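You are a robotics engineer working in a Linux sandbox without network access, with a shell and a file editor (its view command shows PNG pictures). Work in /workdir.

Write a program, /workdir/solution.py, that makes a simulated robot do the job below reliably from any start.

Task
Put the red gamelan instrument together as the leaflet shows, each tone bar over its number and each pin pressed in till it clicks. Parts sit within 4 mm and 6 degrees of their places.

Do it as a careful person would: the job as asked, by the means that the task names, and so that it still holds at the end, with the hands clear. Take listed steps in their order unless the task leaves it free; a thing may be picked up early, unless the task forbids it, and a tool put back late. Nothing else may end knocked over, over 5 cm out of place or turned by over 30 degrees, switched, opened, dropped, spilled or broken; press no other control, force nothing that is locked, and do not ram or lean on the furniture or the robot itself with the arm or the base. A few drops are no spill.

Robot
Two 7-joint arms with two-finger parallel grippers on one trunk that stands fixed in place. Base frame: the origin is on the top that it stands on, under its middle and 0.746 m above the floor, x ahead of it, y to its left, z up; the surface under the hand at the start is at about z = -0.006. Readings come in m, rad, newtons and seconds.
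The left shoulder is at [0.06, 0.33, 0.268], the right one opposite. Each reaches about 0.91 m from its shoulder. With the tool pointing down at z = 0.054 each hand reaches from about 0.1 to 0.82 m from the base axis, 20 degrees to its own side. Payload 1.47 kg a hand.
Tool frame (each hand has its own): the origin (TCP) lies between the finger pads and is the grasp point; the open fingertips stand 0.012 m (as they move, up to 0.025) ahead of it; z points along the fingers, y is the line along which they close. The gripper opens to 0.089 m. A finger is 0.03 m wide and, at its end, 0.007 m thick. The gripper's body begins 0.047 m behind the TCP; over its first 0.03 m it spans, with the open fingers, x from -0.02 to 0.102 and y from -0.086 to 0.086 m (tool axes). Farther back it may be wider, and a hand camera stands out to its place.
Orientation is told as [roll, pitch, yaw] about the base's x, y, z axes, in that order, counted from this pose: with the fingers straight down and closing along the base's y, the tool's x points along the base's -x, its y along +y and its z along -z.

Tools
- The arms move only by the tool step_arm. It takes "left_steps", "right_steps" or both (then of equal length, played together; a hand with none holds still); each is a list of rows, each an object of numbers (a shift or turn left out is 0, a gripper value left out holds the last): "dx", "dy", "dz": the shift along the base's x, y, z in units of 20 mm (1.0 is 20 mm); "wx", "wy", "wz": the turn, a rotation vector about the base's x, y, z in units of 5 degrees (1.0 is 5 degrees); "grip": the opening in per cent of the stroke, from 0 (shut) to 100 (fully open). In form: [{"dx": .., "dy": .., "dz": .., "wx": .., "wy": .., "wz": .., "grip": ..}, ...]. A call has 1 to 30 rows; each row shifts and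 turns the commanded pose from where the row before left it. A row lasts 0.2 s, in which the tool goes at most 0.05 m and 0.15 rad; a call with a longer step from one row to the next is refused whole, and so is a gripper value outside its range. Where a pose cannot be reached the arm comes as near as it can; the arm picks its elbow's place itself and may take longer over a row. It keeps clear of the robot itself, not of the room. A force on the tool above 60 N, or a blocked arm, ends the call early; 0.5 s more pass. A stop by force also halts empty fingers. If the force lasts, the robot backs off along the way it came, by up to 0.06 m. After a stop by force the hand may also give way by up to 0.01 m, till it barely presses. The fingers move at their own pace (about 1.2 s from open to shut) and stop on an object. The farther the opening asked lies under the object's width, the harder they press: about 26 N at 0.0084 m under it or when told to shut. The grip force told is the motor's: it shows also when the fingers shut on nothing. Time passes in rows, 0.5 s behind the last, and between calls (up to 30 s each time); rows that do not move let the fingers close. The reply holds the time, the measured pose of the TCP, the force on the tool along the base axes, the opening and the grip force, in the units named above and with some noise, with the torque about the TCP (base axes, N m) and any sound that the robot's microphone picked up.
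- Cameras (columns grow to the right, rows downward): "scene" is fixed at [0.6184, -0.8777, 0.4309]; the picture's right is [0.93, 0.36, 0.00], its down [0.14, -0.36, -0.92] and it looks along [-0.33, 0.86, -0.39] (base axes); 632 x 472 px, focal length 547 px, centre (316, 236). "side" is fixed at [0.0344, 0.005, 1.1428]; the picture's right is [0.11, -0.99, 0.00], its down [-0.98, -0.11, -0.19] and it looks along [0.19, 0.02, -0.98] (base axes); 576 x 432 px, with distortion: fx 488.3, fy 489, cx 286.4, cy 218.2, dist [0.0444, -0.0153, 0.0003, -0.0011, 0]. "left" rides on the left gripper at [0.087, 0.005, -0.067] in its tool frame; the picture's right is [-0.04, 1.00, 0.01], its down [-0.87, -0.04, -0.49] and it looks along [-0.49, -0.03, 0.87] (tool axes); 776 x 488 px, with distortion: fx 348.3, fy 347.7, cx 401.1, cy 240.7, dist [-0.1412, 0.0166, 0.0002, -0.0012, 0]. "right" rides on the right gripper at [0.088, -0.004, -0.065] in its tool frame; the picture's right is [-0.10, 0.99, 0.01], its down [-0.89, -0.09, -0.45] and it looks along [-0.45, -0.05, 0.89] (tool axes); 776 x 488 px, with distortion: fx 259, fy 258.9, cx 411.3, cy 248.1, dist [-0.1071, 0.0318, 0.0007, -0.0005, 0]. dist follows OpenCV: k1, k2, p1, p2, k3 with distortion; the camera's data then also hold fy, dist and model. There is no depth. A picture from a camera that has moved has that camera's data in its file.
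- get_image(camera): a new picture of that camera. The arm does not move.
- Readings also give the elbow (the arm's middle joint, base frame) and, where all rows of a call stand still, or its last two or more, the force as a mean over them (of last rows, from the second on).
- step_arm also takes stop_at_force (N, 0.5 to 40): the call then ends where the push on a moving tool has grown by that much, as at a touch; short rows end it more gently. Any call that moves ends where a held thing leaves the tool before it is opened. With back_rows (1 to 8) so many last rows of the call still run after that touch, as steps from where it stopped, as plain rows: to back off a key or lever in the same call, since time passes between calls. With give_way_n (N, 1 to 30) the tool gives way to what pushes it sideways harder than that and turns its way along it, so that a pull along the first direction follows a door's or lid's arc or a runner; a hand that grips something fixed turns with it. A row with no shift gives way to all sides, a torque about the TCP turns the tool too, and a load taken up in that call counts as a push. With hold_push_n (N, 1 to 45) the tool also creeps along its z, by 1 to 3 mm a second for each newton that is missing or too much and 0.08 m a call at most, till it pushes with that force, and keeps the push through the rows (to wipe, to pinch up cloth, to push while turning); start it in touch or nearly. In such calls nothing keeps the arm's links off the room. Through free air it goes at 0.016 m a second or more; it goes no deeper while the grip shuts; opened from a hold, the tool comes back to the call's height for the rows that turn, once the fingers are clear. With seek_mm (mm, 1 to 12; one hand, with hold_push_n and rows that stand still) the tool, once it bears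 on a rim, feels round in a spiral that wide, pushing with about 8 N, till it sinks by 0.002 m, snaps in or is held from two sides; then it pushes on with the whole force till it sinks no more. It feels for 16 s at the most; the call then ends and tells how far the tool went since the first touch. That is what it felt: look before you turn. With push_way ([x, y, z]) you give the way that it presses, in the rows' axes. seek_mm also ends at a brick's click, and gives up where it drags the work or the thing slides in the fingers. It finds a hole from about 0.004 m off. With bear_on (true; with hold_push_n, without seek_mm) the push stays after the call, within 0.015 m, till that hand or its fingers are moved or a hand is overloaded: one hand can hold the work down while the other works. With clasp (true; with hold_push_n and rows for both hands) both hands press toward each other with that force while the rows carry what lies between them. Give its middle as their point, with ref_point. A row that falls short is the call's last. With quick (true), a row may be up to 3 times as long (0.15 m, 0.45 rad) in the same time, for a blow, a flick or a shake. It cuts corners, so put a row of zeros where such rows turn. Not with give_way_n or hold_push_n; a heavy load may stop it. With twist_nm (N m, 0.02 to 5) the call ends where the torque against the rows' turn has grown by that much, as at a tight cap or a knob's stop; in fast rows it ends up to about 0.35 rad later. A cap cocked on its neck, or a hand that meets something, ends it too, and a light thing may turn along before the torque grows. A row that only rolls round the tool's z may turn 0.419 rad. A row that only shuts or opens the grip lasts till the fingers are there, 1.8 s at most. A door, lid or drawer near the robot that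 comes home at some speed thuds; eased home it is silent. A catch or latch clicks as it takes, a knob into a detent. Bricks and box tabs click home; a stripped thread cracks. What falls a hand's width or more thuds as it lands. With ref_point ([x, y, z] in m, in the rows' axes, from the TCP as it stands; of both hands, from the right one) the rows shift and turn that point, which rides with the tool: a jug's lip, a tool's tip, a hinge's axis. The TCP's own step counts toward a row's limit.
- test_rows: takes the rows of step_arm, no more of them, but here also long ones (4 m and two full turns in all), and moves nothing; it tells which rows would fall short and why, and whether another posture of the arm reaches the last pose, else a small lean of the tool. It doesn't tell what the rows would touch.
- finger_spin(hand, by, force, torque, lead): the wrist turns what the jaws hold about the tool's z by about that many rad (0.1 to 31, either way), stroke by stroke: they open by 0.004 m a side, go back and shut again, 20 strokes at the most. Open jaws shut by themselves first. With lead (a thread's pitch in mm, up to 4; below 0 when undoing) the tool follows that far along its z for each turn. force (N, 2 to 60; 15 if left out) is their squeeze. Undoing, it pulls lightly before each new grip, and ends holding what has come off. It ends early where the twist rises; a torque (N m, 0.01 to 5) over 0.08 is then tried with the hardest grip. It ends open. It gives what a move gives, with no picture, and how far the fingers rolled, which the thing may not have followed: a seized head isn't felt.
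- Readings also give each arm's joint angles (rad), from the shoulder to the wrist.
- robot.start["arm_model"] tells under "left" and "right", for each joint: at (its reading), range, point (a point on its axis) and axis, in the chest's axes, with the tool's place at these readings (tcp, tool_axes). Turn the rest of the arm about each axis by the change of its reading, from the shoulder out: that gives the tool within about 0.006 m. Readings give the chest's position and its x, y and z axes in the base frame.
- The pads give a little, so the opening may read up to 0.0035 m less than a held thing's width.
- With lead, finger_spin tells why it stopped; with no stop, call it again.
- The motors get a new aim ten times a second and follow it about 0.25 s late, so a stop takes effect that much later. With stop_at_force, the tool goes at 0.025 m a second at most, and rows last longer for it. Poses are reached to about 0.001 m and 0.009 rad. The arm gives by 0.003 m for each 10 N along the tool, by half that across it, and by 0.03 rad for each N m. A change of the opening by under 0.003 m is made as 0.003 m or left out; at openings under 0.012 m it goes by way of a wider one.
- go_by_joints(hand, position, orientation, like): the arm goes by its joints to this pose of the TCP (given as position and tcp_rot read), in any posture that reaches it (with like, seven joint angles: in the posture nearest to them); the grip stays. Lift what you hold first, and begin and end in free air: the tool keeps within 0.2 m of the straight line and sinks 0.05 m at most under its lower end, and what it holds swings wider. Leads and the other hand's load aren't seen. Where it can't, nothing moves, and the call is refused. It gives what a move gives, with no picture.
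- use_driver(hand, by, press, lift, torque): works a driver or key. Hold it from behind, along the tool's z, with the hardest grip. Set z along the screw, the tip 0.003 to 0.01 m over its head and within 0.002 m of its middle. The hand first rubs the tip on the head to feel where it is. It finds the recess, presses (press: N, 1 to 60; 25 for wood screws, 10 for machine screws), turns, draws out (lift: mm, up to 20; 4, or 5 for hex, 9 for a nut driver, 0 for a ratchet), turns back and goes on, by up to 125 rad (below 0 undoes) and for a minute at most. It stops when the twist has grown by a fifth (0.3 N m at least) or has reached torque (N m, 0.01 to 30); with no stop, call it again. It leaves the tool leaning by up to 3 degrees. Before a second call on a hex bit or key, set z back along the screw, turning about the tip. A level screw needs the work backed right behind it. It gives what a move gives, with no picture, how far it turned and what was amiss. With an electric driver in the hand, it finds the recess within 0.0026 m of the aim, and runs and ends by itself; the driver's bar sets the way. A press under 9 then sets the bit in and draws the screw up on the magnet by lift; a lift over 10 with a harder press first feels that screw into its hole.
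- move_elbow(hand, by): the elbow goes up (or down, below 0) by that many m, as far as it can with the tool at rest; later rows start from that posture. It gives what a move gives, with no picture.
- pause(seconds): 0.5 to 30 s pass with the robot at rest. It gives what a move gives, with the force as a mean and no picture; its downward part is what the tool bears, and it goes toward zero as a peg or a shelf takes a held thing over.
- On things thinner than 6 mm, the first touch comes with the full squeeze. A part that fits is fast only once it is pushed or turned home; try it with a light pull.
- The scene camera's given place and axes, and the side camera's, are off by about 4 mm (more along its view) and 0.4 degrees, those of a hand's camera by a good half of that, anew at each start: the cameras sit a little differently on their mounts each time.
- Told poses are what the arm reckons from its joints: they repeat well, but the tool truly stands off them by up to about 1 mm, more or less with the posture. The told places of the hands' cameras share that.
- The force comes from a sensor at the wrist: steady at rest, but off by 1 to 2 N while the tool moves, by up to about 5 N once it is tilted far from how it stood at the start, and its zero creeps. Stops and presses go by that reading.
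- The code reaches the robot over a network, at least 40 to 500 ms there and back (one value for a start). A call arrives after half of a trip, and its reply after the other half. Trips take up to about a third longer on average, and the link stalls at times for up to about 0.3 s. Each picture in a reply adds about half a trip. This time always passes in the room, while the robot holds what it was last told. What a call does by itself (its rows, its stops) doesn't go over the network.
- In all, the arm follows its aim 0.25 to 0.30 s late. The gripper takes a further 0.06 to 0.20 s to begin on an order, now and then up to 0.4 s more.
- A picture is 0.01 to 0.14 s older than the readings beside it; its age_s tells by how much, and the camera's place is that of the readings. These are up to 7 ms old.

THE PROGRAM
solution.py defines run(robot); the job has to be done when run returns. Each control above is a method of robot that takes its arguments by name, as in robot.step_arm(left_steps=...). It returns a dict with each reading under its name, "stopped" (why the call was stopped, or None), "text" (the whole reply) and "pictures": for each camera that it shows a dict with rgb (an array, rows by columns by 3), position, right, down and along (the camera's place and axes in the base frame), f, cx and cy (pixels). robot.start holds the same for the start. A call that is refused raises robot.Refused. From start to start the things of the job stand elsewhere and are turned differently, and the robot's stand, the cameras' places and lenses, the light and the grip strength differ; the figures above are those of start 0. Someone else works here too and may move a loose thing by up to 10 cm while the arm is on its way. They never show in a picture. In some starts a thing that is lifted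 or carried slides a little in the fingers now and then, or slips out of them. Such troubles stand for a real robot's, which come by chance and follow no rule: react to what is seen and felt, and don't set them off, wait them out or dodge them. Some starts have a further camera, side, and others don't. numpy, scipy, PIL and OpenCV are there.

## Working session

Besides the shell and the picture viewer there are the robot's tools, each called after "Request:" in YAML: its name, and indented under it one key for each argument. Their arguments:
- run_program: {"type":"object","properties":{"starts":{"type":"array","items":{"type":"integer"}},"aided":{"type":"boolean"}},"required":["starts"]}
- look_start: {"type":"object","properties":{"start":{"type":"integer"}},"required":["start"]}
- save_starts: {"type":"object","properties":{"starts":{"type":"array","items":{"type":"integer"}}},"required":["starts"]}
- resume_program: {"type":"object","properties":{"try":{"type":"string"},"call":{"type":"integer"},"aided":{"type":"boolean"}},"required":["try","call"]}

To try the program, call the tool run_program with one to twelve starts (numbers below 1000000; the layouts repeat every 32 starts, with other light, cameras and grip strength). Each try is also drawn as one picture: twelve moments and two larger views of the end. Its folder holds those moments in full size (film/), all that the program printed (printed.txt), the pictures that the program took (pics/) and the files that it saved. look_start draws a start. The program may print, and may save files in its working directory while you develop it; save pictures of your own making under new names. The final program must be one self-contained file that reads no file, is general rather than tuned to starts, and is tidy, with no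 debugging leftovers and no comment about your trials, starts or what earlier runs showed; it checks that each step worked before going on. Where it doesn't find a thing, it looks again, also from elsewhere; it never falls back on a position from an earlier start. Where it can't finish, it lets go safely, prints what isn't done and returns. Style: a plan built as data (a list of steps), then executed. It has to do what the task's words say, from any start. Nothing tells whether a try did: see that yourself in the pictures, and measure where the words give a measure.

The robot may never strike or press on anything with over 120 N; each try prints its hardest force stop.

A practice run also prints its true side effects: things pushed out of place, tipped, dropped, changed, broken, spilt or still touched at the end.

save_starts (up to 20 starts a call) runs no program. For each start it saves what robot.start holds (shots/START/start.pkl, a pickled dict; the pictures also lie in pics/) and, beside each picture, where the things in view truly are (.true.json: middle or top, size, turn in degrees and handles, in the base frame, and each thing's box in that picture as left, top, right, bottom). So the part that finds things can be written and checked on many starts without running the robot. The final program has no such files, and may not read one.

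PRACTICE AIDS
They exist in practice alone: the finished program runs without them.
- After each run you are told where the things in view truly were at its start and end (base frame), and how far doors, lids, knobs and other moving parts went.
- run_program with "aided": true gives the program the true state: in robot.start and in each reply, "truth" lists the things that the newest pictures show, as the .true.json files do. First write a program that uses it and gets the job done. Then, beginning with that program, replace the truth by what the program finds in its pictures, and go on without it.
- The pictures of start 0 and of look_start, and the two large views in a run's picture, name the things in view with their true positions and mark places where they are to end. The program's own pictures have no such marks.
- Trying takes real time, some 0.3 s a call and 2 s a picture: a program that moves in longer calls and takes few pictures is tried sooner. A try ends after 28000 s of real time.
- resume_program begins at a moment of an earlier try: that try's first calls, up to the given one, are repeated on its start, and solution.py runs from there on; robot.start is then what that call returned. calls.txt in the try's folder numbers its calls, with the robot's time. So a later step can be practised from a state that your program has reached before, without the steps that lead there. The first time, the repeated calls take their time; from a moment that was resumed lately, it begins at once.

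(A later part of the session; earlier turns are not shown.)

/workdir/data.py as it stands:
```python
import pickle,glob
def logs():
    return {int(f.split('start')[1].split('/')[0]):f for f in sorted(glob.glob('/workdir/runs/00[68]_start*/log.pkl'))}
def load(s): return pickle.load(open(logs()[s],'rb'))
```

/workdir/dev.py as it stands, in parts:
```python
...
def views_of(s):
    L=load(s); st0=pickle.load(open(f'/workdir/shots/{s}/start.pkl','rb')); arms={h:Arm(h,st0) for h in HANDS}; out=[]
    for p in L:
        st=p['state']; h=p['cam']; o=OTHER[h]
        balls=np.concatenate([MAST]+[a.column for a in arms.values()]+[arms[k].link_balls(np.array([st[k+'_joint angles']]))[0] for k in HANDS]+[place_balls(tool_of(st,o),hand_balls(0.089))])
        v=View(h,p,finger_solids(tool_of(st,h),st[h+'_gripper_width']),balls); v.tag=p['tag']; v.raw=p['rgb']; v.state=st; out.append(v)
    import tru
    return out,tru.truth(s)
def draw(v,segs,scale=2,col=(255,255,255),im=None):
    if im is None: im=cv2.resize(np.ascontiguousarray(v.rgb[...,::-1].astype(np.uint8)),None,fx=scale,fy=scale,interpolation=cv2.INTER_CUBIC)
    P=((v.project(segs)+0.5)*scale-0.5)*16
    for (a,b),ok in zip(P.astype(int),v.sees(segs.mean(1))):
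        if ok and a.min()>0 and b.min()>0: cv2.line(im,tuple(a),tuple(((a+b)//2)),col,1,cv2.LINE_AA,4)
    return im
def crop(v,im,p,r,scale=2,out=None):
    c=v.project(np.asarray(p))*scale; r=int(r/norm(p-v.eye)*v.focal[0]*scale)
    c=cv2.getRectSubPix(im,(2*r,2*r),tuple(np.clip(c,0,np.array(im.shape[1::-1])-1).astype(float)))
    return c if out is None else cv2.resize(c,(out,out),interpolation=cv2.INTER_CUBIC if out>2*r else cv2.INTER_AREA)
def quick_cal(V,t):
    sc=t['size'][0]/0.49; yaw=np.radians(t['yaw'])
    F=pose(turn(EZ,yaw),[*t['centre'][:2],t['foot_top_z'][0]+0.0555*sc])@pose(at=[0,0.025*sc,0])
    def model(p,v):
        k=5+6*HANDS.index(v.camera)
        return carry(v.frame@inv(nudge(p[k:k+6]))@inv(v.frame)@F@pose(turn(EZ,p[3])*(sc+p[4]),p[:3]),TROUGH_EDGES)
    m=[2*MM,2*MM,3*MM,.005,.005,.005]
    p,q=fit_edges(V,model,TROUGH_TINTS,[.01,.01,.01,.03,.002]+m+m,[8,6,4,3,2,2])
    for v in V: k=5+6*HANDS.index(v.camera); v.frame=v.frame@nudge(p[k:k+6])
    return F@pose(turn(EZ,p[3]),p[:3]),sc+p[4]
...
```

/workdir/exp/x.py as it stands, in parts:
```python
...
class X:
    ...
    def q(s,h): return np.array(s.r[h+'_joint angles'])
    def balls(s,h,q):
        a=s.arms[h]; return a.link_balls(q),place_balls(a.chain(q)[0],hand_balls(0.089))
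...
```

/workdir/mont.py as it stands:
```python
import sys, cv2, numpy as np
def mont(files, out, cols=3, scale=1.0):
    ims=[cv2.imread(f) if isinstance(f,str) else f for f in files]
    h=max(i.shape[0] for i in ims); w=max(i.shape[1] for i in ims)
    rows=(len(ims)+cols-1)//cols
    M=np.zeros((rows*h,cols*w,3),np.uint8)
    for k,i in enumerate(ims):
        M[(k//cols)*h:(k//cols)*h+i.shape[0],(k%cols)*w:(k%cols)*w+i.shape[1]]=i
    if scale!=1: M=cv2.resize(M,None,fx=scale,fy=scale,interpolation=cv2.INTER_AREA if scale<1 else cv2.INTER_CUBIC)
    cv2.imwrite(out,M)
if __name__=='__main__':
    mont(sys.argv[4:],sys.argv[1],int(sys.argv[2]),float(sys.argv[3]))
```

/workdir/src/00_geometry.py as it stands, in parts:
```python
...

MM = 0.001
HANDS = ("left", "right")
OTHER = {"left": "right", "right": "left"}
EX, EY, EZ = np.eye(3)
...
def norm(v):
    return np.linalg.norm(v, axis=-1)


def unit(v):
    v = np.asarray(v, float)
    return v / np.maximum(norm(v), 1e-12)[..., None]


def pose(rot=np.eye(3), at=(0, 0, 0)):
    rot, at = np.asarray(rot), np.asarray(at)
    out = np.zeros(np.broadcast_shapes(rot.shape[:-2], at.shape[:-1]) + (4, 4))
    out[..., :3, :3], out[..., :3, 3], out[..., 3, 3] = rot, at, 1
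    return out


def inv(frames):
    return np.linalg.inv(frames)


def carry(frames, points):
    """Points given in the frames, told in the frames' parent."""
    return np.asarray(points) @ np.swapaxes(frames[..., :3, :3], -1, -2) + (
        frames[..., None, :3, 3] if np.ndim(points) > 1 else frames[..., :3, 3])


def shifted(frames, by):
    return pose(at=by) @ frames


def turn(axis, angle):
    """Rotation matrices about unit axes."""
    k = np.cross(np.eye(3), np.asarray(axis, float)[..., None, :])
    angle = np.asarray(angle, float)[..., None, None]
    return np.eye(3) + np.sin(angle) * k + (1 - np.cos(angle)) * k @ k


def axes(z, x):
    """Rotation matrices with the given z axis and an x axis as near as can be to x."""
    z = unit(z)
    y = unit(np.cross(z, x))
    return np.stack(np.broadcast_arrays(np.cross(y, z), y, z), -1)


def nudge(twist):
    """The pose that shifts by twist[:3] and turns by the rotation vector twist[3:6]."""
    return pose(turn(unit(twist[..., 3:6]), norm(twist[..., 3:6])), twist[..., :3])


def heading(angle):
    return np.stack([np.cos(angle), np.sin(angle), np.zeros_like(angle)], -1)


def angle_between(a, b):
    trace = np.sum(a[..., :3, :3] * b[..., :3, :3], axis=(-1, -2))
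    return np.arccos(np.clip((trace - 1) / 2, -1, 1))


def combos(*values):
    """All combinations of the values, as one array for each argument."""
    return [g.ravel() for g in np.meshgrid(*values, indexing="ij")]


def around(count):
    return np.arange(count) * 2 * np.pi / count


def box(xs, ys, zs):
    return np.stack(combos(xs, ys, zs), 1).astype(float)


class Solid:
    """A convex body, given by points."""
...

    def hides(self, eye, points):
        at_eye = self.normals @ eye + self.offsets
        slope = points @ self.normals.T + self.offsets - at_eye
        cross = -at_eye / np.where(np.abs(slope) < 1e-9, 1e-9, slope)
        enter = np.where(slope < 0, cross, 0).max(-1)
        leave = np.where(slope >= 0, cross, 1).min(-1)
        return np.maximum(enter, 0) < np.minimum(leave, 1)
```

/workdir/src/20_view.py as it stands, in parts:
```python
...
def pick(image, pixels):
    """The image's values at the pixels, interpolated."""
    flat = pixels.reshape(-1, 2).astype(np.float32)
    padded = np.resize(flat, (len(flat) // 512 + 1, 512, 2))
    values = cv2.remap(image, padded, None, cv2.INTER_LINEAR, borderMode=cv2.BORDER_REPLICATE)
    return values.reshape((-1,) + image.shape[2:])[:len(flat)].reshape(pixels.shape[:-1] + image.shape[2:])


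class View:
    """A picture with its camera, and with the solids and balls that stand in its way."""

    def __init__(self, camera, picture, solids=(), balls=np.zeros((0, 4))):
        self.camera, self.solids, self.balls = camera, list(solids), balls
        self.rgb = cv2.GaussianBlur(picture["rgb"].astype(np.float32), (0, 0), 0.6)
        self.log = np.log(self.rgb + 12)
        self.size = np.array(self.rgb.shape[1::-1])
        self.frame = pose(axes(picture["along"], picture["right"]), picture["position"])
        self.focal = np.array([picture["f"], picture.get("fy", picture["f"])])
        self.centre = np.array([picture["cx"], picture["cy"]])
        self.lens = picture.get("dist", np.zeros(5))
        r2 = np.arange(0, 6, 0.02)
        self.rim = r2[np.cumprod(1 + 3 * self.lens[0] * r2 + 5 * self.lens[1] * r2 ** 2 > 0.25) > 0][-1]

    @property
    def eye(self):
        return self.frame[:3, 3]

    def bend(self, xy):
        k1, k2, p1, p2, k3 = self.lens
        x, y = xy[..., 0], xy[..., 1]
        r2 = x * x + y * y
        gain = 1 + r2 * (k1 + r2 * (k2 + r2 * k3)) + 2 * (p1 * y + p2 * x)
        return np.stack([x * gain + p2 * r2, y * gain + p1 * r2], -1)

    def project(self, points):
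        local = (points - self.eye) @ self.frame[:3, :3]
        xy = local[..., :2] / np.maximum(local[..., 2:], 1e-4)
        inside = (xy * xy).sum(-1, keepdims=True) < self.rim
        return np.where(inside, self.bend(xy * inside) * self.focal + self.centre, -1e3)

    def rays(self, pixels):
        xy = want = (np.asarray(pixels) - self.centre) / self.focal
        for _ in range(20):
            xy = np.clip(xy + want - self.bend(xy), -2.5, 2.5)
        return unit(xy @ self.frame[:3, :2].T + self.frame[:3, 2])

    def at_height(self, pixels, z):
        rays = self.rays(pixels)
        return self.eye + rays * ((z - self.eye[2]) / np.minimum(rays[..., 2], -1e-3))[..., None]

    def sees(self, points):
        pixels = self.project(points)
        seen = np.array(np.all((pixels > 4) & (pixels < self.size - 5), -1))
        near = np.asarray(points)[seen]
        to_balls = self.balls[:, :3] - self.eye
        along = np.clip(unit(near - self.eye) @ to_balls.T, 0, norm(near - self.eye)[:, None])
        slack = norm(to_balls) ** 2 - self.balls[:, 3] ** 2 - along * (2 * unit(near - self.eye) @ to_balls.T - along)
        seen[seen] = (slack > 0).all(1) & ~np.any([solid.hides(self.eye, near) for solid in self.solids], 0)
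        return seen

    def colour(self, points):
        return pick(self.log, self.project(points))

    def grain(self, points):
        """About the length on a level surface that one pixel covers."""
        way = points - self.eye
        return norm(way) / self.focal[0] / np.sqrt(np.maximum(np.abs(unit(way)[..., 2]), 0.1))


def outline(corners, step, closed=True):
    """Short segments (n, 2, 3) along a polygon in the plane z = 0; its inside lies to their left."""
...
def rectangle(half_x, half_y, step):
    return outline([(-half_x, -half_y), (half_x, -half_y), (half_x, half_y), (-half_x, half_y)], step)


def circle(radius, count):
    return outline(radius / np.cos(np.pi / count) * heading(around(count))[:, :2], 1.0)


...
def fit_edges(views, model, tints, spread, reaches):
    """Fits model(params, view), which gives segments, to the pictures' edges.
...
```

View /workdir/v/a.png

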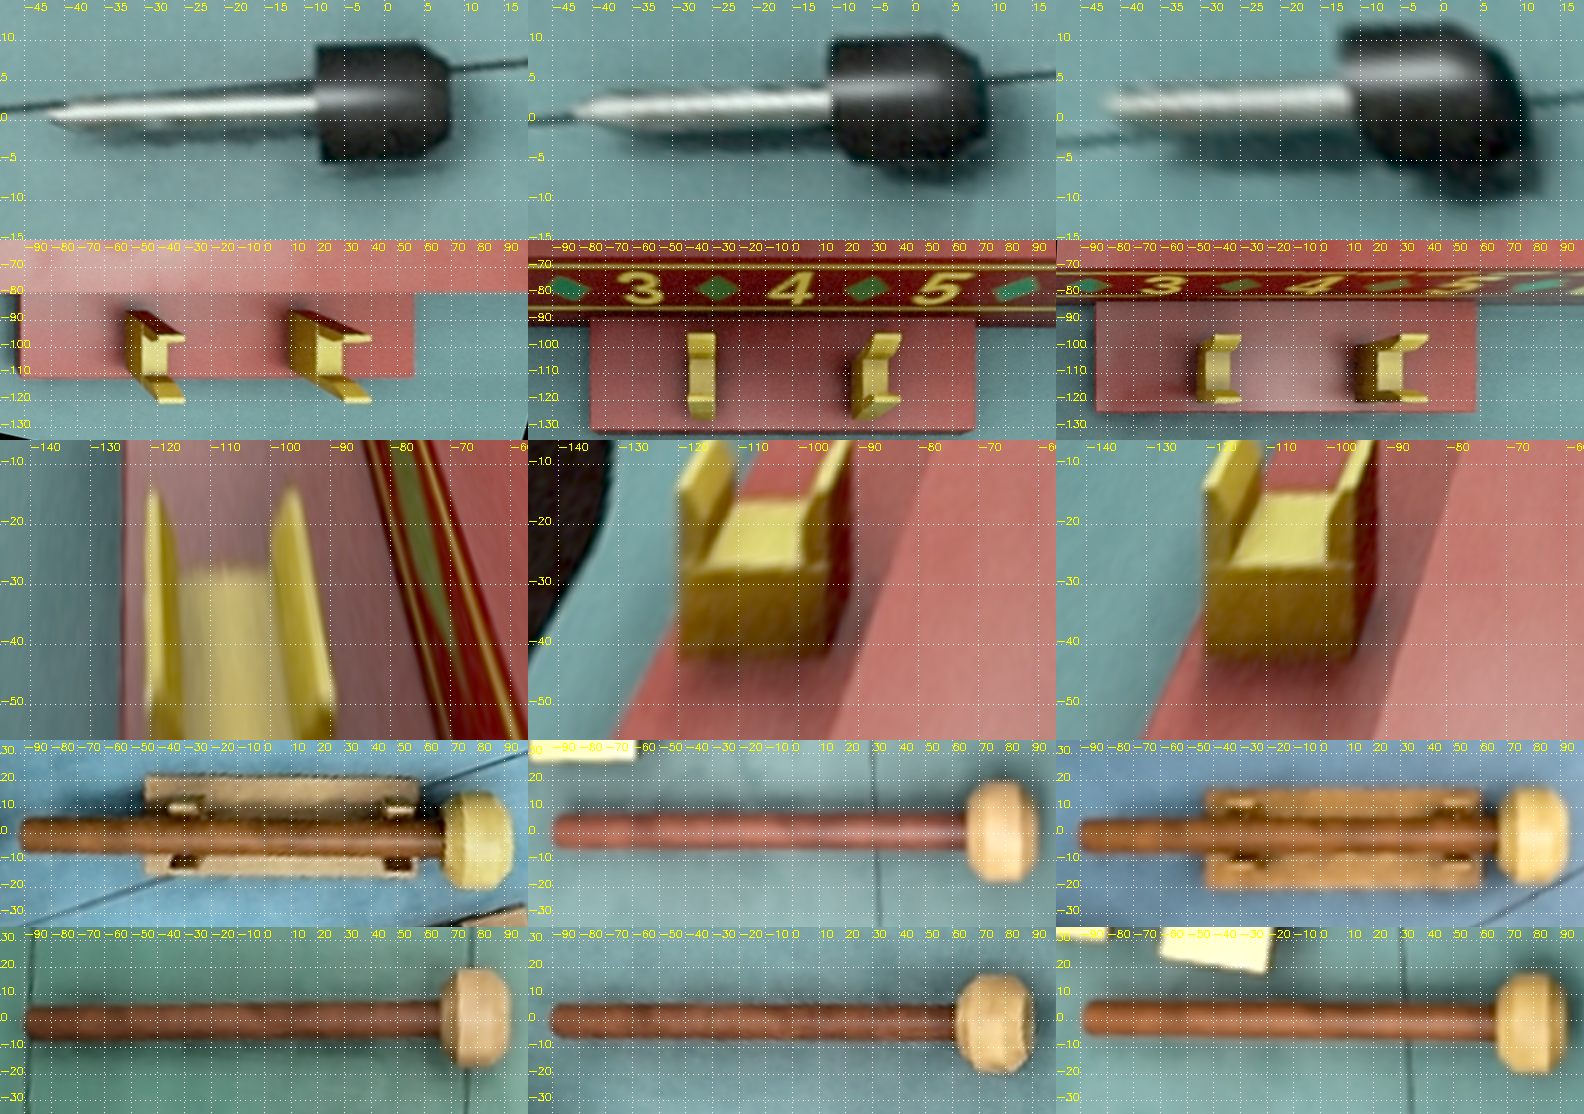

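```bash
cd /workdir && python3 - <<'E'
import re
s=open('src/00_geometry.py').read()
i=s.index('    def hides(')
s=s[:i]+'''    def hit(self, eye, rays):
        """How far each ray goes before it meets the body."""
        slope = rays @ self.normals.T
        cross = -(self.normals @ eye + self.offsets) / np.where(np.abs(slope) < 1e-9, 1e-9, slope)
        enter, leave = np.where(slope < 0, cross, 0).max(-1), np.where(slope >= 0, cross, FAR).min(-1)
        return np.where(np.maximum(enter, 0) < leave, enter, FAR)


'''
s=s.replace('MM = 0.001\n','MM, DEGREE, FAR = 0.001, np.pi / 180, 9.0\n')
open('src/00_geometry.py','w').write(s)
s=open('src/20_view.py').read()
s=s.replace('''    """A picture with its camera, and with the solids and balls that stand in its way."""

    def __init__(self, camera, picture, solids=(), balls=np.zeros((0, 4))):
        self.camera, self.solids, self.balls = camera, list(solids), balls
''','''    """A picture with its camera, and how far it sees before a known solid or ball is in the way."""

    def __init__(self, camera, picture, solids, balls):
        self.camera = camera
''')
s=s.replace('''> 0.25) > 0][-1]

''','''> 0.25) > 0][-1]
        self.fan = self.rays(np.stack(np.meshgrid(*(np.arange(1.5, n + 4, 4) for n in self.size)), -1))
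        along = self.fan @ (balls[:, :3] - self.eye).T
        chord = along ** 2 - norm(balls[:, :3] - self.eye) ** 2 + balls[:, 3] ** 2
        self.depth = np.where((chord > 0) & (along > 0), along - np.sqrt(np.abs(chord)), FAR).min(-1)
        self.block(solids)

    def block(self, solids):
        for solid in solids:
            self.depth = np.minimum(self.depth, solid.hit(self.eye, self.fan))

''')
i=s.index('    def sees('); j=s.index('    def colour(')
s=s[:i]+'''    def sees(self, points, pixels=None):
        pixels = self.project(points) if pixels is None else pixels
        within = np.clip(pixels, 4, self.size - 5)
        cells = within.astype(int) // 4
        return (within == pixels).all(-1) & (norm(points - self.eye) < self.depth[cells[..., 1], cells[..., 0]] + 0.008)

'''+s[j:]
open('src/20_view.py','w').write(s)
E
cat > src/25_shape.py <<'E'
class Shape:
    """How a thing looks: outlines in its xy plane, drawn out along z or, if round, spun about y.

    Each piece is (segments, tint, depth, half, wall): how far the tint reaches inward, half the
    piece's thickness, and whether it is a wall rather than a mark on the two faces.
    """

    def __init__(self, pieces, scale=1.0, is_round=False):
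        self.is_round = is_round
        self.segments = scale * np.concatenate([piece[0] for piece in pieces])
        self.tints, depth, half, self.wall = (
            np.array([piece[k] for piece in pieces for _ in piece[0]]) for k in range(1, 5))
        self.depth, self.half = scale * depth, scale * half
        self.middles = self.segments.mean(1)
        self.normals = np.cross(self.segments[:, 1] - self.segments[:, 0], EZ)
        self.radius = norm(self.middles).max()

    def edges(self, frames, eye):
        """The segments that show from the eye."""
        if self.is_round:
            spun = axes(frames[..., :3, 1], eye - frames[..., :3, 3])[..., [1, 2, 0]]
            frames = pose(spun, frames[..., :3, 3])
        eye = (eye - frames[..., None, :3, 3]) @ frames[..., :3, :3]
        front = np.where(eye[..., 2] >= 0, 1, -1)
        wall_shows = self.wall & (((eye - self.middles) * self.normals).sum(-1) > 0)
        z = self.half * np.where(wall_shows, -front, front)
        local = np.where(front[..., None, None] > 0, self.segments, self.segments[:, ::-1]) + z[..., None, None] * EZ
        return carry(frames, local.reshape(local.shape[:-3] + (-1, 3))).reshape(local.shape)

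    def match(self, views, frames, width):
        """How well the pictures show the thing at each pose, up to 1; width is the slack allowed."""
        total, count = 0, 0.1 * len(self.segments)
        for view in views:
            segments = self.edges(frames, view.eye)
            ends = view.project(segments)
            middle, along = (ends[..., 0, :] + ends[..., 1, :]) / 2, ends[..., 1, :] - ends[..., 0, :]
            outward = unit(along)[..., ::-1] * [-1, 1] * view.focal / norm(frames[..., None, None, :3, 3] - view.eye)
            inside = pick(view.log, middle - outward * np.minimum(width, self.depth)[:, None])
            contrast = ((inside - pick(view.log, middle + outward * width)) * self.tints).sum(-1)
            seen = view.sees(segments[..., 0, :], middle)
            total, count = total + (np.tanh(contrast) * seen).sum(-1), count + seen.sum(-1)
        return total / np.maximum(count, 0.6 * len(self.segments))

    def climb(self, views, frames, widths, freedom=np.ones(6)):
        """Moves each pose to where it matches best, in ever finer random steps."""
        random = np.random.default_rng(0)
        for width in widths:
            twists = random.normal(size=(40, 6)) * freedom * np.repeat([0.5 * width, 0.8 * width / self.radius], 3)
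            trials = frames[:, None] @ nudge(twists * np.linspace(0, 1, 40)[:, None] ** 0.4)
            scores = self.match(views, trials, width)
            frames = trials[np.arange(len(frames)), scores.argmax(1)]
        return frames, scores.max(1)

    def fit(self, views, frame, spread, reaches=(4, 3, 2, 2)):
        """The pose near frame that fits the pictures' edges, and the share of edges that it meets."""
        tints = self.tints / np.abs(self.tints).sum(1, keepdims=True)
        twist, share = fit_edges(views, lambda t, view: self.edges(frame @ nudge(t), view.eye), tints, spread, reaches)
        return frame @ nudge(twist), share


def best_views(views, point, count):
    """The views that show the point most finely."""
    return sorted((view for view in views if view.sees(point)), key=lambda view: view.grain(point))[:count]


def top_few(frames, scores, count):
    return frames[np.argsort(-scores)[:count]]


E
cat > src/30_trough.py <<'E'
# --------------------------------------------------------------------------
# The things' shapes at scale 1. The trough's frame lies in the middle of its
# top: x runs from place 1 to place 7, y from the sockets to the posts.
# --------------------------------------------------------------------------

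TROUGH_HALF, TROUGH_HEIGHT, ROPE_HEIGHT, MORTISE_X = (0.245, 0.075), 0.0555, 0.004, 0.222
BAR_X = (np.arange(7) - 3) * 0.058
BAR_HOLE_Y = np.linspace(0.054, 0.033, 7)


def trough_shape():
    pits = [rectangle(0.1997, 0.0138, 0.02)]
    pits += [rectangle(0.009, 0.0141, 0.005) + [x, 0, 0] for x in (-MORTISE_X, MORTISE_X)]
    pits += [rectangle(0.0027, 0.0027, 0.003) + [x, -y, 0] for x, y in zip(BAR_X, BAR_HOLE_Y)]
    rope = rectangle(0.196, 0.0031, 0.018) + [0, 0, 0.0037]
    ropes = [rope + side * (0.0335 - 0.0604 * rope[..., :1]) * EY for side in (1, -1)]
    return Shape([(rectangle(*TROUGH_HALF, 0.015), 2 * RED, 0.02, 0, False),
                  (np.concatenate(pits), -2 * RED, 0.003, 0, False),
                  (np.concatenate(ropes), 2 * GREEN, 0.003, 0, False)])


TROUGH = trough_shape()
TROUGH_TOP = Shape([(rectangle(*TROUGH_HALF, 0.04), RED - GREEN, 0.015, 0, False),
                    (rectangle(*TROUGH_HALF, 0.04), RED, 0.015, 0, False)])
LEAFLET_HALF, LEAFLET_SLOPE = (0.21, 0.16), 55 * DEGREE
LEAFLET = Shape([(rectangle(*LEAFLET_HALF, 0.03), RED + 0.5 * BLUE, 0.008, 0, False)])


E
sed -i 's/^BRIGHT, REDNESS, YELLOWNESS = .*/RED, GREEN, BLUE = np.eye(3)/' src/20_view.py
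sed -i 's/TROUGH_EDGES/TROUGH.segments/; s/TROUGH_TINTS/TROUGH.tints\/2/' dev.py
cat > exp/t5.py <<'E'
from dev import *
ims=[]
for s in sorted(logs()):
    V,tr=views_of(s); F,sc=quick_cal(V,tr[0]); tz=F[2,3]-0.0555*sc; t0=time.time()
    O=[v for v in V if v.tag=='over']
    x,y,a=combos(np.arange(0.2,0.45,0.025),np.arange(-0.3,0.31,0.03),np.radians(np.arange(-114,-65,8)))
    fr=pose(turn(EZ,a),np.c_[x,y,0*x+0.05]); fr,q=TROUGH_TOP.climb(O,top_few(fr,TROUGH_TOP.match(O,fr,0.025),5),np.geomspace(0.025,0.008,6),[1,1,0,0,0,1]); T=fr[q.argmax()]
    x,y,a=combos(np.arange(-0.16,0.17,0.02),np.arange(0.15,0.36,0.012),np.radians(np.arange(-12,13,4)))
    fr=F@pose(turn(EZ,a),np.c_[x,y,0*x-0.0555*sc])@pose(turn(EX,LEAFLET_SLOPE))@pose(at=[0,LEAFLET_HALF[1],0])
    fr,q2=LEAFLET.climb(O,top_few(fr,LEAFLET.match(O,fr,0.025),5),np.geomspace(0.025,0.006,8)); L=fr[q2.argmax()]
    model=lambda p,v:carry(L@nudge(p),LEAFLET.segments*[1+p[6],1+p[7],1])
    p,sh=fit_edges(V,model,LEAFLET.tints/1.5,[.01]*3+[.05]*5,[14,10,6,4,2,2]); L2=L@nudge(p); hw,hh=np.array(LEAFLET_HALF)*(1+p[6:])
    foot=carry(inv(F)@L2,np.array([0,-hh,0]))+[0,0,0.0555*sc]
    print(s,round(sc,3),(inv(F)@T)[:3,3],q.max().round(2),'| leaf',q2.max().round(2),round(sh,2),np.array([hw,hh]),foot,np.degrees([np.arccos(L2[2,2]),(inv(F)@L2)[1,0]]).round(1),round(time.time()-t0,1))
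E
./py exp/t5.py
```

```text
0 1.061 [-0.013  0.    -0.003] 0.53 | leaf 0.81 0.92 [0.205 0.163] [-0.046  0.226  0.006] [59.3 -2.6] 0.4
2 1.0 [-0.002  0.     0.   ] 0.64 | leaf 0.84 0.98 [0.207 0.16 ] [0.    0.234 0.006] [59.7  0. ] 0.4
7 1.022 [-0.001 -0.    -0.001] 0.64 | leaf 0.77 0.93 [0.201 0.157] [0.016 0.262 0.005] [59.7 -3.3] 0.4
9 1.046 [-0.009  0.    -0.   ] 0.59 | leaf 0.82 0.98 [0.209 0.161] [-0.     0.232  0.006] [60.1 -0. ] 0.5
10 1.049 [-0.018  0.001 -0.006] 0.54 | leaf 0.76 0.93 [0.223 0.166] [0.075 0.239 0.005] [60.1 -1.2] 0.4
12 0.93 [-0.012  0.001 -0.   ] 0.56 | leaf 0.75 0.98 [0.216 0.162] [0.016 0.227 0.006] [60.  -1.7] 0.4
14 0.94 [ 0.01  -0.001  0.001] 0.43 | leaf 0.76 0.89 [0.211 0.16 ] [0.035 0.24  0.005] [59.7  0.2] 0.4
15 0.972 [ 0.    -0.001  0.   ] 0.65 | leaf 0.78 0.88 [0.201 0.162] [-0.087  0.25   0.005] [59.9  5.2] 0.4
17 0.994 [-0.002  0.     0.005] 0.68 | leaf 0.79 0.91 [0.2   0.161] [0.    0.238 0.004] [60.1 -0. ] 0.4
18 1.014 [ 0.002 -0.    -0.004] 0.67 | leaf 0.65 0.81 [0.208 0.165] [-0.034  0.229  0.007] [59.8 -0.2] 0.4
19 0.933 [0.013 0.    0.008] 0.47 | leaf 0.71 0.95 [0.226 0.161] [0.001 0.214 0.005] [59.7  0.2] 0.4
22 0.965 [-0.008 -0.001 -0.002] 0.61 | leaf 0.79 0.9 [0.213 0.163] [-0.025  0.234  0.005] [59.2 -0.4] 0.4
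26 0.938 [-0.015 -0.001  0.002] 0.58 | leaf 0.83 0.92 [0.208 0.165] [-0.025  0.266  0.005] [59.8  1.3] 0.4
28 1.0 [0.004 0.001 0.004] 0.64 | leaf 0.8 0.98 [0.208 0.16 ] [0.012 0.232 0.006] [60.  -1.3] 0.4
29 1.022 [-0.001 -0.001 -0.005] 0.58 | leaf 0.77 0.95 [0.203 0.162] [-0.001  0.241  0.005] [59.8 -1.2] 0.4
31 0.949 [-0.009 -0.001 -0.002] 0.7 | leaf 0.83 0.96 [0.216 0.162] [0.003 0.223 0.005] [60.3  3. ] 0.4
```

```bash
cd /workdir && sed -i 's/(0.21, 0.16), 55 \* DEGREE/(0.21, 0.16), 60 * DEGREE/' src/30_trough.py && cat > src/40_kinds.py <<'E'
# --------------------------------------------------------------------------
# The kinds of parts: how they look, lie and are held. Each has its length along y.
# --------------------------------------------------------------------------

UPRIGHT = turn(EX, np.pi / 2)
GOLD, WOOD, DARK = RED + GREEN - 0.5 * BLUE, 1.5 * (RED - GREEN), -0.8 * (RED + GREEN + BLUE)


def spun_points(profile, step):
    """Points on the body that the half profile (radius, y) sweeps about y."""
    rim = np.unique(outline(profile, step, closed=False).reshape(-1, 3), axis=0)
    return carry(pose(turn(EY, around(8))), rim).reshape(-1, 3)


def drawn_points(segments, half, layers):
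    """Points on the body that is the outline drawn out along z."""
    rim = segments[:, 0]
    face = np.concatenate([rim, rim.mean(0) + 0.66 * (rim - rim.mean(0)), rim.mean(0) + 0.33 * (rim - rim.mean(0))])
    return np.concatenate([face + z * EZ for z in np.linspace(-half, half, layers)])


def both_sides(profile, step):
    right = outline(profile, step, closed=False)
    return np.concatenate([right, right[:, ::-1] * [-1, 1, 1]])


class Kind:
    """What all kinds share: a spot of colour leads to poses, which are tried against several views."""

    def spots(self, view, table_z, wanted):
        z = table_z + self.spot_heights[0] * self.scale
        sigma = max(0.35 * self.spot_size * view.focal[0] / (view.eye[2] - z), 1.0)
        value = view.log @ self.spot_tint.astype(np.float32)
        response = cv2.GaussianBlur(value, (0, 0), 0.7 * sigma) - cv2.GaussianBlur(value, (0, 0), 1.6 * sigma)
        rows, columns = np.nonzero((response == ndimage.maximum_filter(response, int(2 * sigma) | 1)) & (response > 0.08))
        points = view.at_height(np.c_[columns, rows], z)
        keep = wanted(points) & view.sees(points)
        return top_few(points[keep], response[rows, columns][keep], self.spot_count)

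    def guesses(self, views, table_z, wanted):
        """For each spot, the poses that suit its own picture best, at each height that it may have."""
        for view in views:
            for spot in self.spots(view, table_z, wanted):
                frames = shifted(self.rests, spot)
                scores = self.shape.match([view], frames, self.slack)
                if scores.max() > 0.6 * self.enough:
                    rises = self.scale * (np.array(self.spot_heights) - self.spot_heights[0])
                    ways = rises[:, None] * (view.eye - spot) / (view.eye - spot)[2]
                    yield shifted(top_few(frames, scores, 4)[:, None], ways).reshape(-1, 4, 4)

    def find(self, views, table_z, wanted, tries):
        """The (score, pose) of each such part in the wanted region, the best first."""
        leads, found = [], []
        for frames in self.guesses(views, table_z, wanted):
            near = best_views(views, frames[0, :3, 3], 4)
            scores = self.shape.match(near, frames, self.slack) * np.ones(len(frames))
            leads.append((scores.max(), top_few(frames, scores, 3), near))
        tried = []
        for _, frames, near in sorted(leads, key=lambda lead: -lead[0]):
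            alike = [norm(frames[0, :3, 3] - f[:3, 3]) < 0.008 and angle_between(frames[0], f) < 0.4 for f in tried]
            if near and len(tried) < tries and not any(alike):
                tried.append(frames[0])
                found.append(self.polish(near, self.variants(frames)))
        kept = []
        for score, frame in sorted(found, key=lambda hit: -hit[0]):
            lowest = carry(frame, self.points)[:, 2].min() - table_z
            if score > self.enough and -0.005 < lowest < 0.09 and not any(self.same(frame, f) for _, f in kept):
                kept.append((score, frame))
        return kept

    def polish(self, views, frames):
        frames, scores = self.shape.climb(views, frames, np.geomspace(self.slack, 0.002, 6))
        frame, _ = self.shape.fit(views, frames[scores.argmax()], [0.003] * 3 + [0.1] * 3, (3, 2, 2))
        return self.shape.match(views, frame, 0.002), frame

    def variants(self, frames):
        return frames

    def same(self, a, b):
        return norm(a[:3, 3] - b[:3, 3]) < self.apart


class Bar(Kind):
    spot_tint, spot_size, spot_count, spot_heights = -RED - GREEN, 0.008, 40, (0.025, 0.004, 0.045, 0.063)
    slack, enough, apart = 0.004, 0.4, 0.025

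    def __init__(self, scale, index):
        self.name, self.scale, self.hole_y = f"tone bar {index + 1}", scale, scale * BAR_HOLE_Y[index]
        rim = rectangle(0.019, BAR_HOLE_Y[index] + 0.026, 0.012)
        holes = np.concatenate([circle(0.004, 6) + side * BAR_HOLE_Y[index] * EY for side in (1, -1)])
        self.shape = Shape([(rim, GOLD, 0.008, 0.004, True), (holes, -GOLD, 0.004, 0.004, False)], scale)
        self.points = scale * drawn_points(rectangle(0.019, BAR_HOLE_Y[index] + 0.026, 0.004), 0.004, 2)
        self.rests = pose(turn(EZ, around(72))) @ pose(at=self.hole_y * EY)


class Pin(Kind):
    """The frame lies in the middle of the head; the shaft points along -y."""
    name = "pin"
    spot_tint, spot_size, spot_count, spot_heights = DARK, 0.015, 100, (0.0075, 0.016, 0.026, 0.036, 0.046, 0.075)
    slack, enough, apart = 0.003, 0.35, 0.011
    HEAD = np.array([(2.5, -8), (7.5, -8), (7.5, 4), (4.5, 8), (0, 8)]) * MM
    SHAFT = np.array([(0.6, -42), (2.5, -37), (2.5, -8)]) * MM

    def __init__(self, scale):
        self.scale = scale
        self.shape = Shape([(both_sides(self.HEAD, 0.006), DARK, 0.005, 0, False),
                            (both_sides(self.SHAFT, 0.006), 2 * RED + BLUE - 0.5 * GREEN, 0.0025, 0, False)], scale, True)
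        self.points = scale * spun_points(np.concatenate([self.SHAFT, self.HEAD[1:]]), 0.003)
        self.rests = pose(np.concatenate([turn(EZ, around(48)), turn(EZ, around(16)) @ turn(EX, 0.6),
                                          turn(EZ, around(12)) @ turn(EX, 1.1), [UPRIGHT]]))


class Scroll(Kind):
    """The frame lies in the middle of the shoulder; the tenon points along -y, the head leans to -x."""
    name = "scroll"
    spot_tint, spot_size, spot_count, spot_heights = GREEN - 0.3 * RED - 0.7 * BLUE, 0.045, 8, (0.025, 0.04, 0.055, 0.07)
    slack, enough, apart = 0.006, 0.35, 0.03
    BODY = np.array([(15.5, 0), (15.5, 19), (7, 34), (5.5, 40), (4.5, 56), (0, 63), (-9, 70.5), (-15, 71.5),
                     (-25, 69.5), (-30, 67), (-36, 56), (-38, 47), (-33, 28), (-20, 13), (-15.5, 0)]) * MM
    TENON = np.array([(-8.8, -1), (-8.8, -18), (-6.8, -22), (6.8, -22), (8.8, -18), (8.8, -1)]) * MM

    def __init__(self, scale):
        self.scale = scale
        angle = np.linspace(1, 11.35 ** 1.6, 18) ** (1 / 1.6)
        curl = (2.55 + angle[:, None] * 5 / np.pi) * heading(angle)[:, :2] + (-17.6, 50.6)
        line = outline(np.concatenate([curl, [(0, 5)]]) * MM, 0.009, closed=False)
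        edge = 0.0009 * unit(np.cross(line[:, 1] - line[:, 0], EZ))[:, None]
        self.shape = Shape([(outline(self.BODY, 0.009, closed=False), 4 * self.spot_tint, 0.008, 0.02, True),
                            (outline(self.TENON, 0.006), WOOD, 0.006, 0.0137, True),
                            (np.concatenate([line + edge, (line - edge)[:, ::-1]]), 3 * RED, 0.0009, 0.02, False)], scale)
        self.points = scale * np.concatenate([drawn_points(outline(self.BODY, 0.004), 0.02, 9),
                                              drawn_points(outline(self.TENON, 0.004), 0.0137, 6)])
        tips = np.concatenate([turn(EX, np.array([0, np.pi])), [UPRIGHT], turn(EY, np.array([1, -1]) * np.pi / 2)])
        self.rests = pose((turn(EZ, around(24))[:, None] @ tips).reshape(-1, 3, 3)) @ pose(at=scale * np.array([0.012, -0.036, 0]))


class Mallet(Kind):
    """The frame lies in the middle; the head is at +y."""
    name = "mallet"
    spot_tint, spot_size, spot_count, spot_heights = 2 * RED - BLUE, 0.028, 40, (0.022, 0.017, 0.028, 0.036)
    slack, enough, apart = 0.005, 0.4, 0.05
    HANDLE = np.array([(0, -90), (6.5, -89), (6.5, 65)]) * MM
    HEAD = np.array([(6.5, 65), (12, 65), (17.5, 73), (17.5, 82), (12, 90), (0, 90)]) * MM

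    def __init__(self, scale):
        self.scale = scale
        self.shape = Shape([(both_sides(self.HANDLE, 0.014), 2 * RED - 2.6 * GREEN, 0.005, 0, False),
                            (both_sides(self.HEAD, 0.007), RED + 0.5 * GREEN - 0.5 * BLUE, 0.008, 0, False)], scale, True)
        self.points = scale * spun_points(np.concatenate([self.HANDLE, self.HEAD[1:]]), 0.004)
        self.rests = pose(turn(EZ, around(90))) @ pose(at=-0.0775 * scale * EY)


E
cat >> dev.py <<'E'
import os
def prepared(s):
    f=f'/tmp/prep{s}.pkl'
    if os.path.exists(f):
        D,tr,F,sc=pickle.load(open(f,'rb')); V=[]
        for d in D:
            v=View.__new__(View); v.__dict__.update(d); v.rgb=cv2.GaussianBlur(v.raw.astype(np.float32),(0,0),0.6); v.log=np.log(v.rgb+12); V.append(v)
        return V,tr,F,sc
    V,tr=views_of(s); F,sc=quick_cal(V,tr[0]); O=[v for v in V if v.tag=='over']
    x,y,a=combos(np.arange(-0.16,0.17,0.02),np.arange(0.15,0.36,0.012),np.radians(np.arange(-12,13,4)))
    fr=F@pose(turn(EZ,a),np.c_[x,y,0*x-0.05*sc])@pose(turn(EX,LEAFLET_SLOPE))@pose(at=[0,LEAFLET_HALF[1],0])
    fr,q2=LEAFLET.climb(O,top_few(fr,LEAFLET.match(O,fr,0.025),5),np.geomspace(0.025,0.006,8)); L=fr[q2.argmax()]
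    P=carry(L,box((-.225,.225),(-.165,.165),[0])); P=np.concatenate([P,P*[1,1,0]-0.02*EZ])
    for v in V: v.block([Solid(P),Solid(carry(F,sc*box((-.245,.245),(-.075,.075),(-.06,0))))])
    pickle.dump(([{k:x for k,x in v.__dict__.items() if k not in('rgb','log')} for v in V],tr,F,sc),open(f,'wb')); return V,tr,F,sc
E
cat > exp/t6.py <<'E'
from dev import *
kind=sys.argv[1]; ims=[]
for s in ([int(a) for a in sys.argv[2:]] or sorted(logs())):
    V,tr,F,sc=prepared(s); tz=F[2,3]-0.0555*sc; t0=time.time()
    K={'pin':Pin,'scroll':Scroll,'mallet':Mallet}[kind](sc)
    wanted=lambda p:(np.abs(p[:,1]-F[1,3])<0.66)&(np.abs(p[:,0]-F[0,3])<0.46)
    hits=K.find([v for v in V if v.tag!='over'],tz,wanted,{'pin':25,'scroll':10,'mallet':5}[kind])
    T=[t for t in tr if kind in t['name']]; mid={'pin':[0,-17,0],'scroll':[-11,25,0],'mallet':[0,0,0]}[kind]
    err=[round(1e3*min([norm(carry(f,np.array(mid)*MM*sc)-t['centre']) for _,f in hits]+[1]),1) for t in T]
    print(s,np.array([h[0] for h in hits]).round(2),np.array(err),round(time.time()-t0,1),flush=True)
    N={'pin':10,'scroll':3,'mallet':2}[kind]; R={'pin':.045,'scroll':.08,'mallet':.11}[kind]; W={'pin':96,'scroll':160,'mallet':160}[kind]
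    for k in range(N):
        if k<len(hits):
            f=hits[k][1]; v=best_views(V,f[:3,3],1)[0]; im=crop(v,draw(v,K.shape.edges(f,v.eye),2,(255,0,255)),f[:3,3],R,2,W); cv2.putText(im,f'{s}:{hits[k][0]:.2f}',(0,10),0,0.35,(255,255,255),1)
        else: im=np.zeros((W,W,3),np.uint8)
        ims.append(im)
mont(ims,f'v/{kind}.png',{'pin':20,'scroll':12,'mallet':12}[kind])
E
./py exp/t6.py pin
```

```text
0 [0.88 0.85 0.81 0.69 0.68 0.67 0.65 0.62 0.62 0.61 0.55 0.55 0.53 0.52 0.51 0.48 0.48 0.46] [ 0.6  1.6  0.8  3.6 11.9] 4.9Traceback (most recent call last):
  File "/workdir/exp/t6.py", line 14, in <module>
    f=hits[k][1]; v=best_views(V,f[:3,3],1)[0]; im=crop(v,draw(v,K.shape.edges(f,v.eye),2,(255,0,255)),f[:3,3],R,2,W); cv2.putText(im,f'{s}:{hits[k][0]:.2f}',(0,10),0,0.35,(255,255,255),1)
                    ~~~~~~~~~~~~~~~~~~~~~~~^^^
IndexError: list index out of range
```

View /workdir/v/pin.png

```text
The path /workdir/v/pin.png does not exist. Please provide a valid path.
```

```bash
cd /workdir && sed -i 's/v=best_views(V,f\[:3,3\],1)\[0\]/v=(best_views(V,f[:3,3],1)+V)[0]/' exp/t6.py && ./py exp/t6.py pin | cut -c1-150
```

```text
0 [0.88 0.85 0.81 0.69 0.68 0.67 0.65 0.62 0.62 0.61 0.55 0.55 0.53 0.52 0.51 0.48 0.48 0.46] [ 0.6  1.6  0.8  3.6 11.9] 4.7
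2 [0.92 0.91 0.89 0.84 0.77 0.76 0.66 0.6  0.6  0.6  0.58 0.57 0.57 0.56 0.55 0.54 0.51 0.51 0.5 ] [ 1.2  1.7  4.1  1.2 76.8] 4.8
7 [0.9  0.9  0.86 0.85 0.82 0.7  0.63 0.55 0.53 0.53 0.53 0.52 0.52 0.51 0.51 0.5  0.5  0.49 0.49] [0.9 0.6 2.2 0.6 1. ] 4.9
9 [0.87 0.83 0.82 0.65 0.64 0.58 0.53 0.52 0.52 0.51 0.49 0.47 0.47 0.46 0.46 0.46 0.43 0.4 ] [35.8  1.2 93.   1.1 38.9] 4.7
10 [0.93 0.88 0.87 0.83 0.81 0.69 0.6  0.6  0.59 0.56 0.56 0.56 0.56 0.51 0.49 0.46 0.46 0.44 0.44] [41.1  1.1  1.1  2.6  3.6] 4.3
12 [0.85 0.83 0.83 0.82 0.78 0.61 0.6  0.59 0.55 0.55 0.54 0.53 0.51 0.51 0.5  0.47 0.46 0.46] [148.6   0.3  38.1   0.5   0.7] 4.8
14 [0.89 0.88 0.88 0.88 0.78 0.65 0.64 0.64 0.63 0.6  0.57 0.56 0.56 0.48 0.48 0.48] [ 0.5  2.   1.4  2.8 68.1] 5.1
15 [0.93 0.88 0.86 0.86 0.85 0.83 0.69 0.65 0.57 0.56 0.52 0.5  0.49 0.49 0.48 0.47 0.47 0.46 0.46 0.43 0.4  0.36] [0.8 2.4 1.8 1.  1.3] 4.8
17 [0.84 0.83 0.81 0.64 0.64 0.6  0.6  0.59 0.58 0.57 0.55 0.54 0.52 0.49 0.48 0.48 0.46] [ 2.6 43.4 10.1  2.  89.8] 5.1
18 [0.87 0.82 0.8  0.77 0.76 0.69 0.62 0.56 0.54 0.53 0.52 0.52 0.51 0.51] [10.6 95.7  2.3  0.7  1.6] 4.7
19 [0.93 0.87 0.84 0.72 0.71 0.67 0.66 0.61 0.6  0.6  0.59 0.57 0.57 0.52 0.51 0.51] [  1.2 252.3  25.1   1.5   1.1] 5.2
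22 [0.86 0.86 0.85 0.85 0.85 0.82 0.78 0.62 0.57 0.54 0.54 0.53 0.51 0.5  0.48 0.47 0.46 0.46 0.46 0.43] [2.5 2.  2.5 2.2 1.6] 4.8
26 [0.92 0.91 0.87 0.85 0.7  0.54 0.54 0.52 0.52 0.52 0.51 0.5  0.5  0.5  0.49 0.49 0.48 0.47 0.47 0.46 0.4 ] [  2.2 193.8   1.8 215.    2.2] 5.1
28 [0.82 0.82 0.8  0.73 0.72 0.57 0.56 0.55 0.55 0.55 0.54 0.53 0.53 0.52 0.47 0.47 0.46 0.43] [ 1.2  2.3 87.2  0.6  2.4] 4.9
29 [0.92 0.88 0.85 0.56 0.55 0.55 0.52 0.51 0.49 0.48 0.48 0.48 0.48 0.47 0.47 0.44 0.42 0.4 ] [156.6 108.    1.2  69.9   1.3] 4.3
31 [0.92 0.86 0.86 0.85 0.84 0.79 0.65 0.6  0.57 0.55 0.54 0.53 0.53 0.52 0.52 0.5  0.5  0.48 0.46 0.46 0.45] [0.9 0.6 1.2 1.7 4.1] 5.0
```

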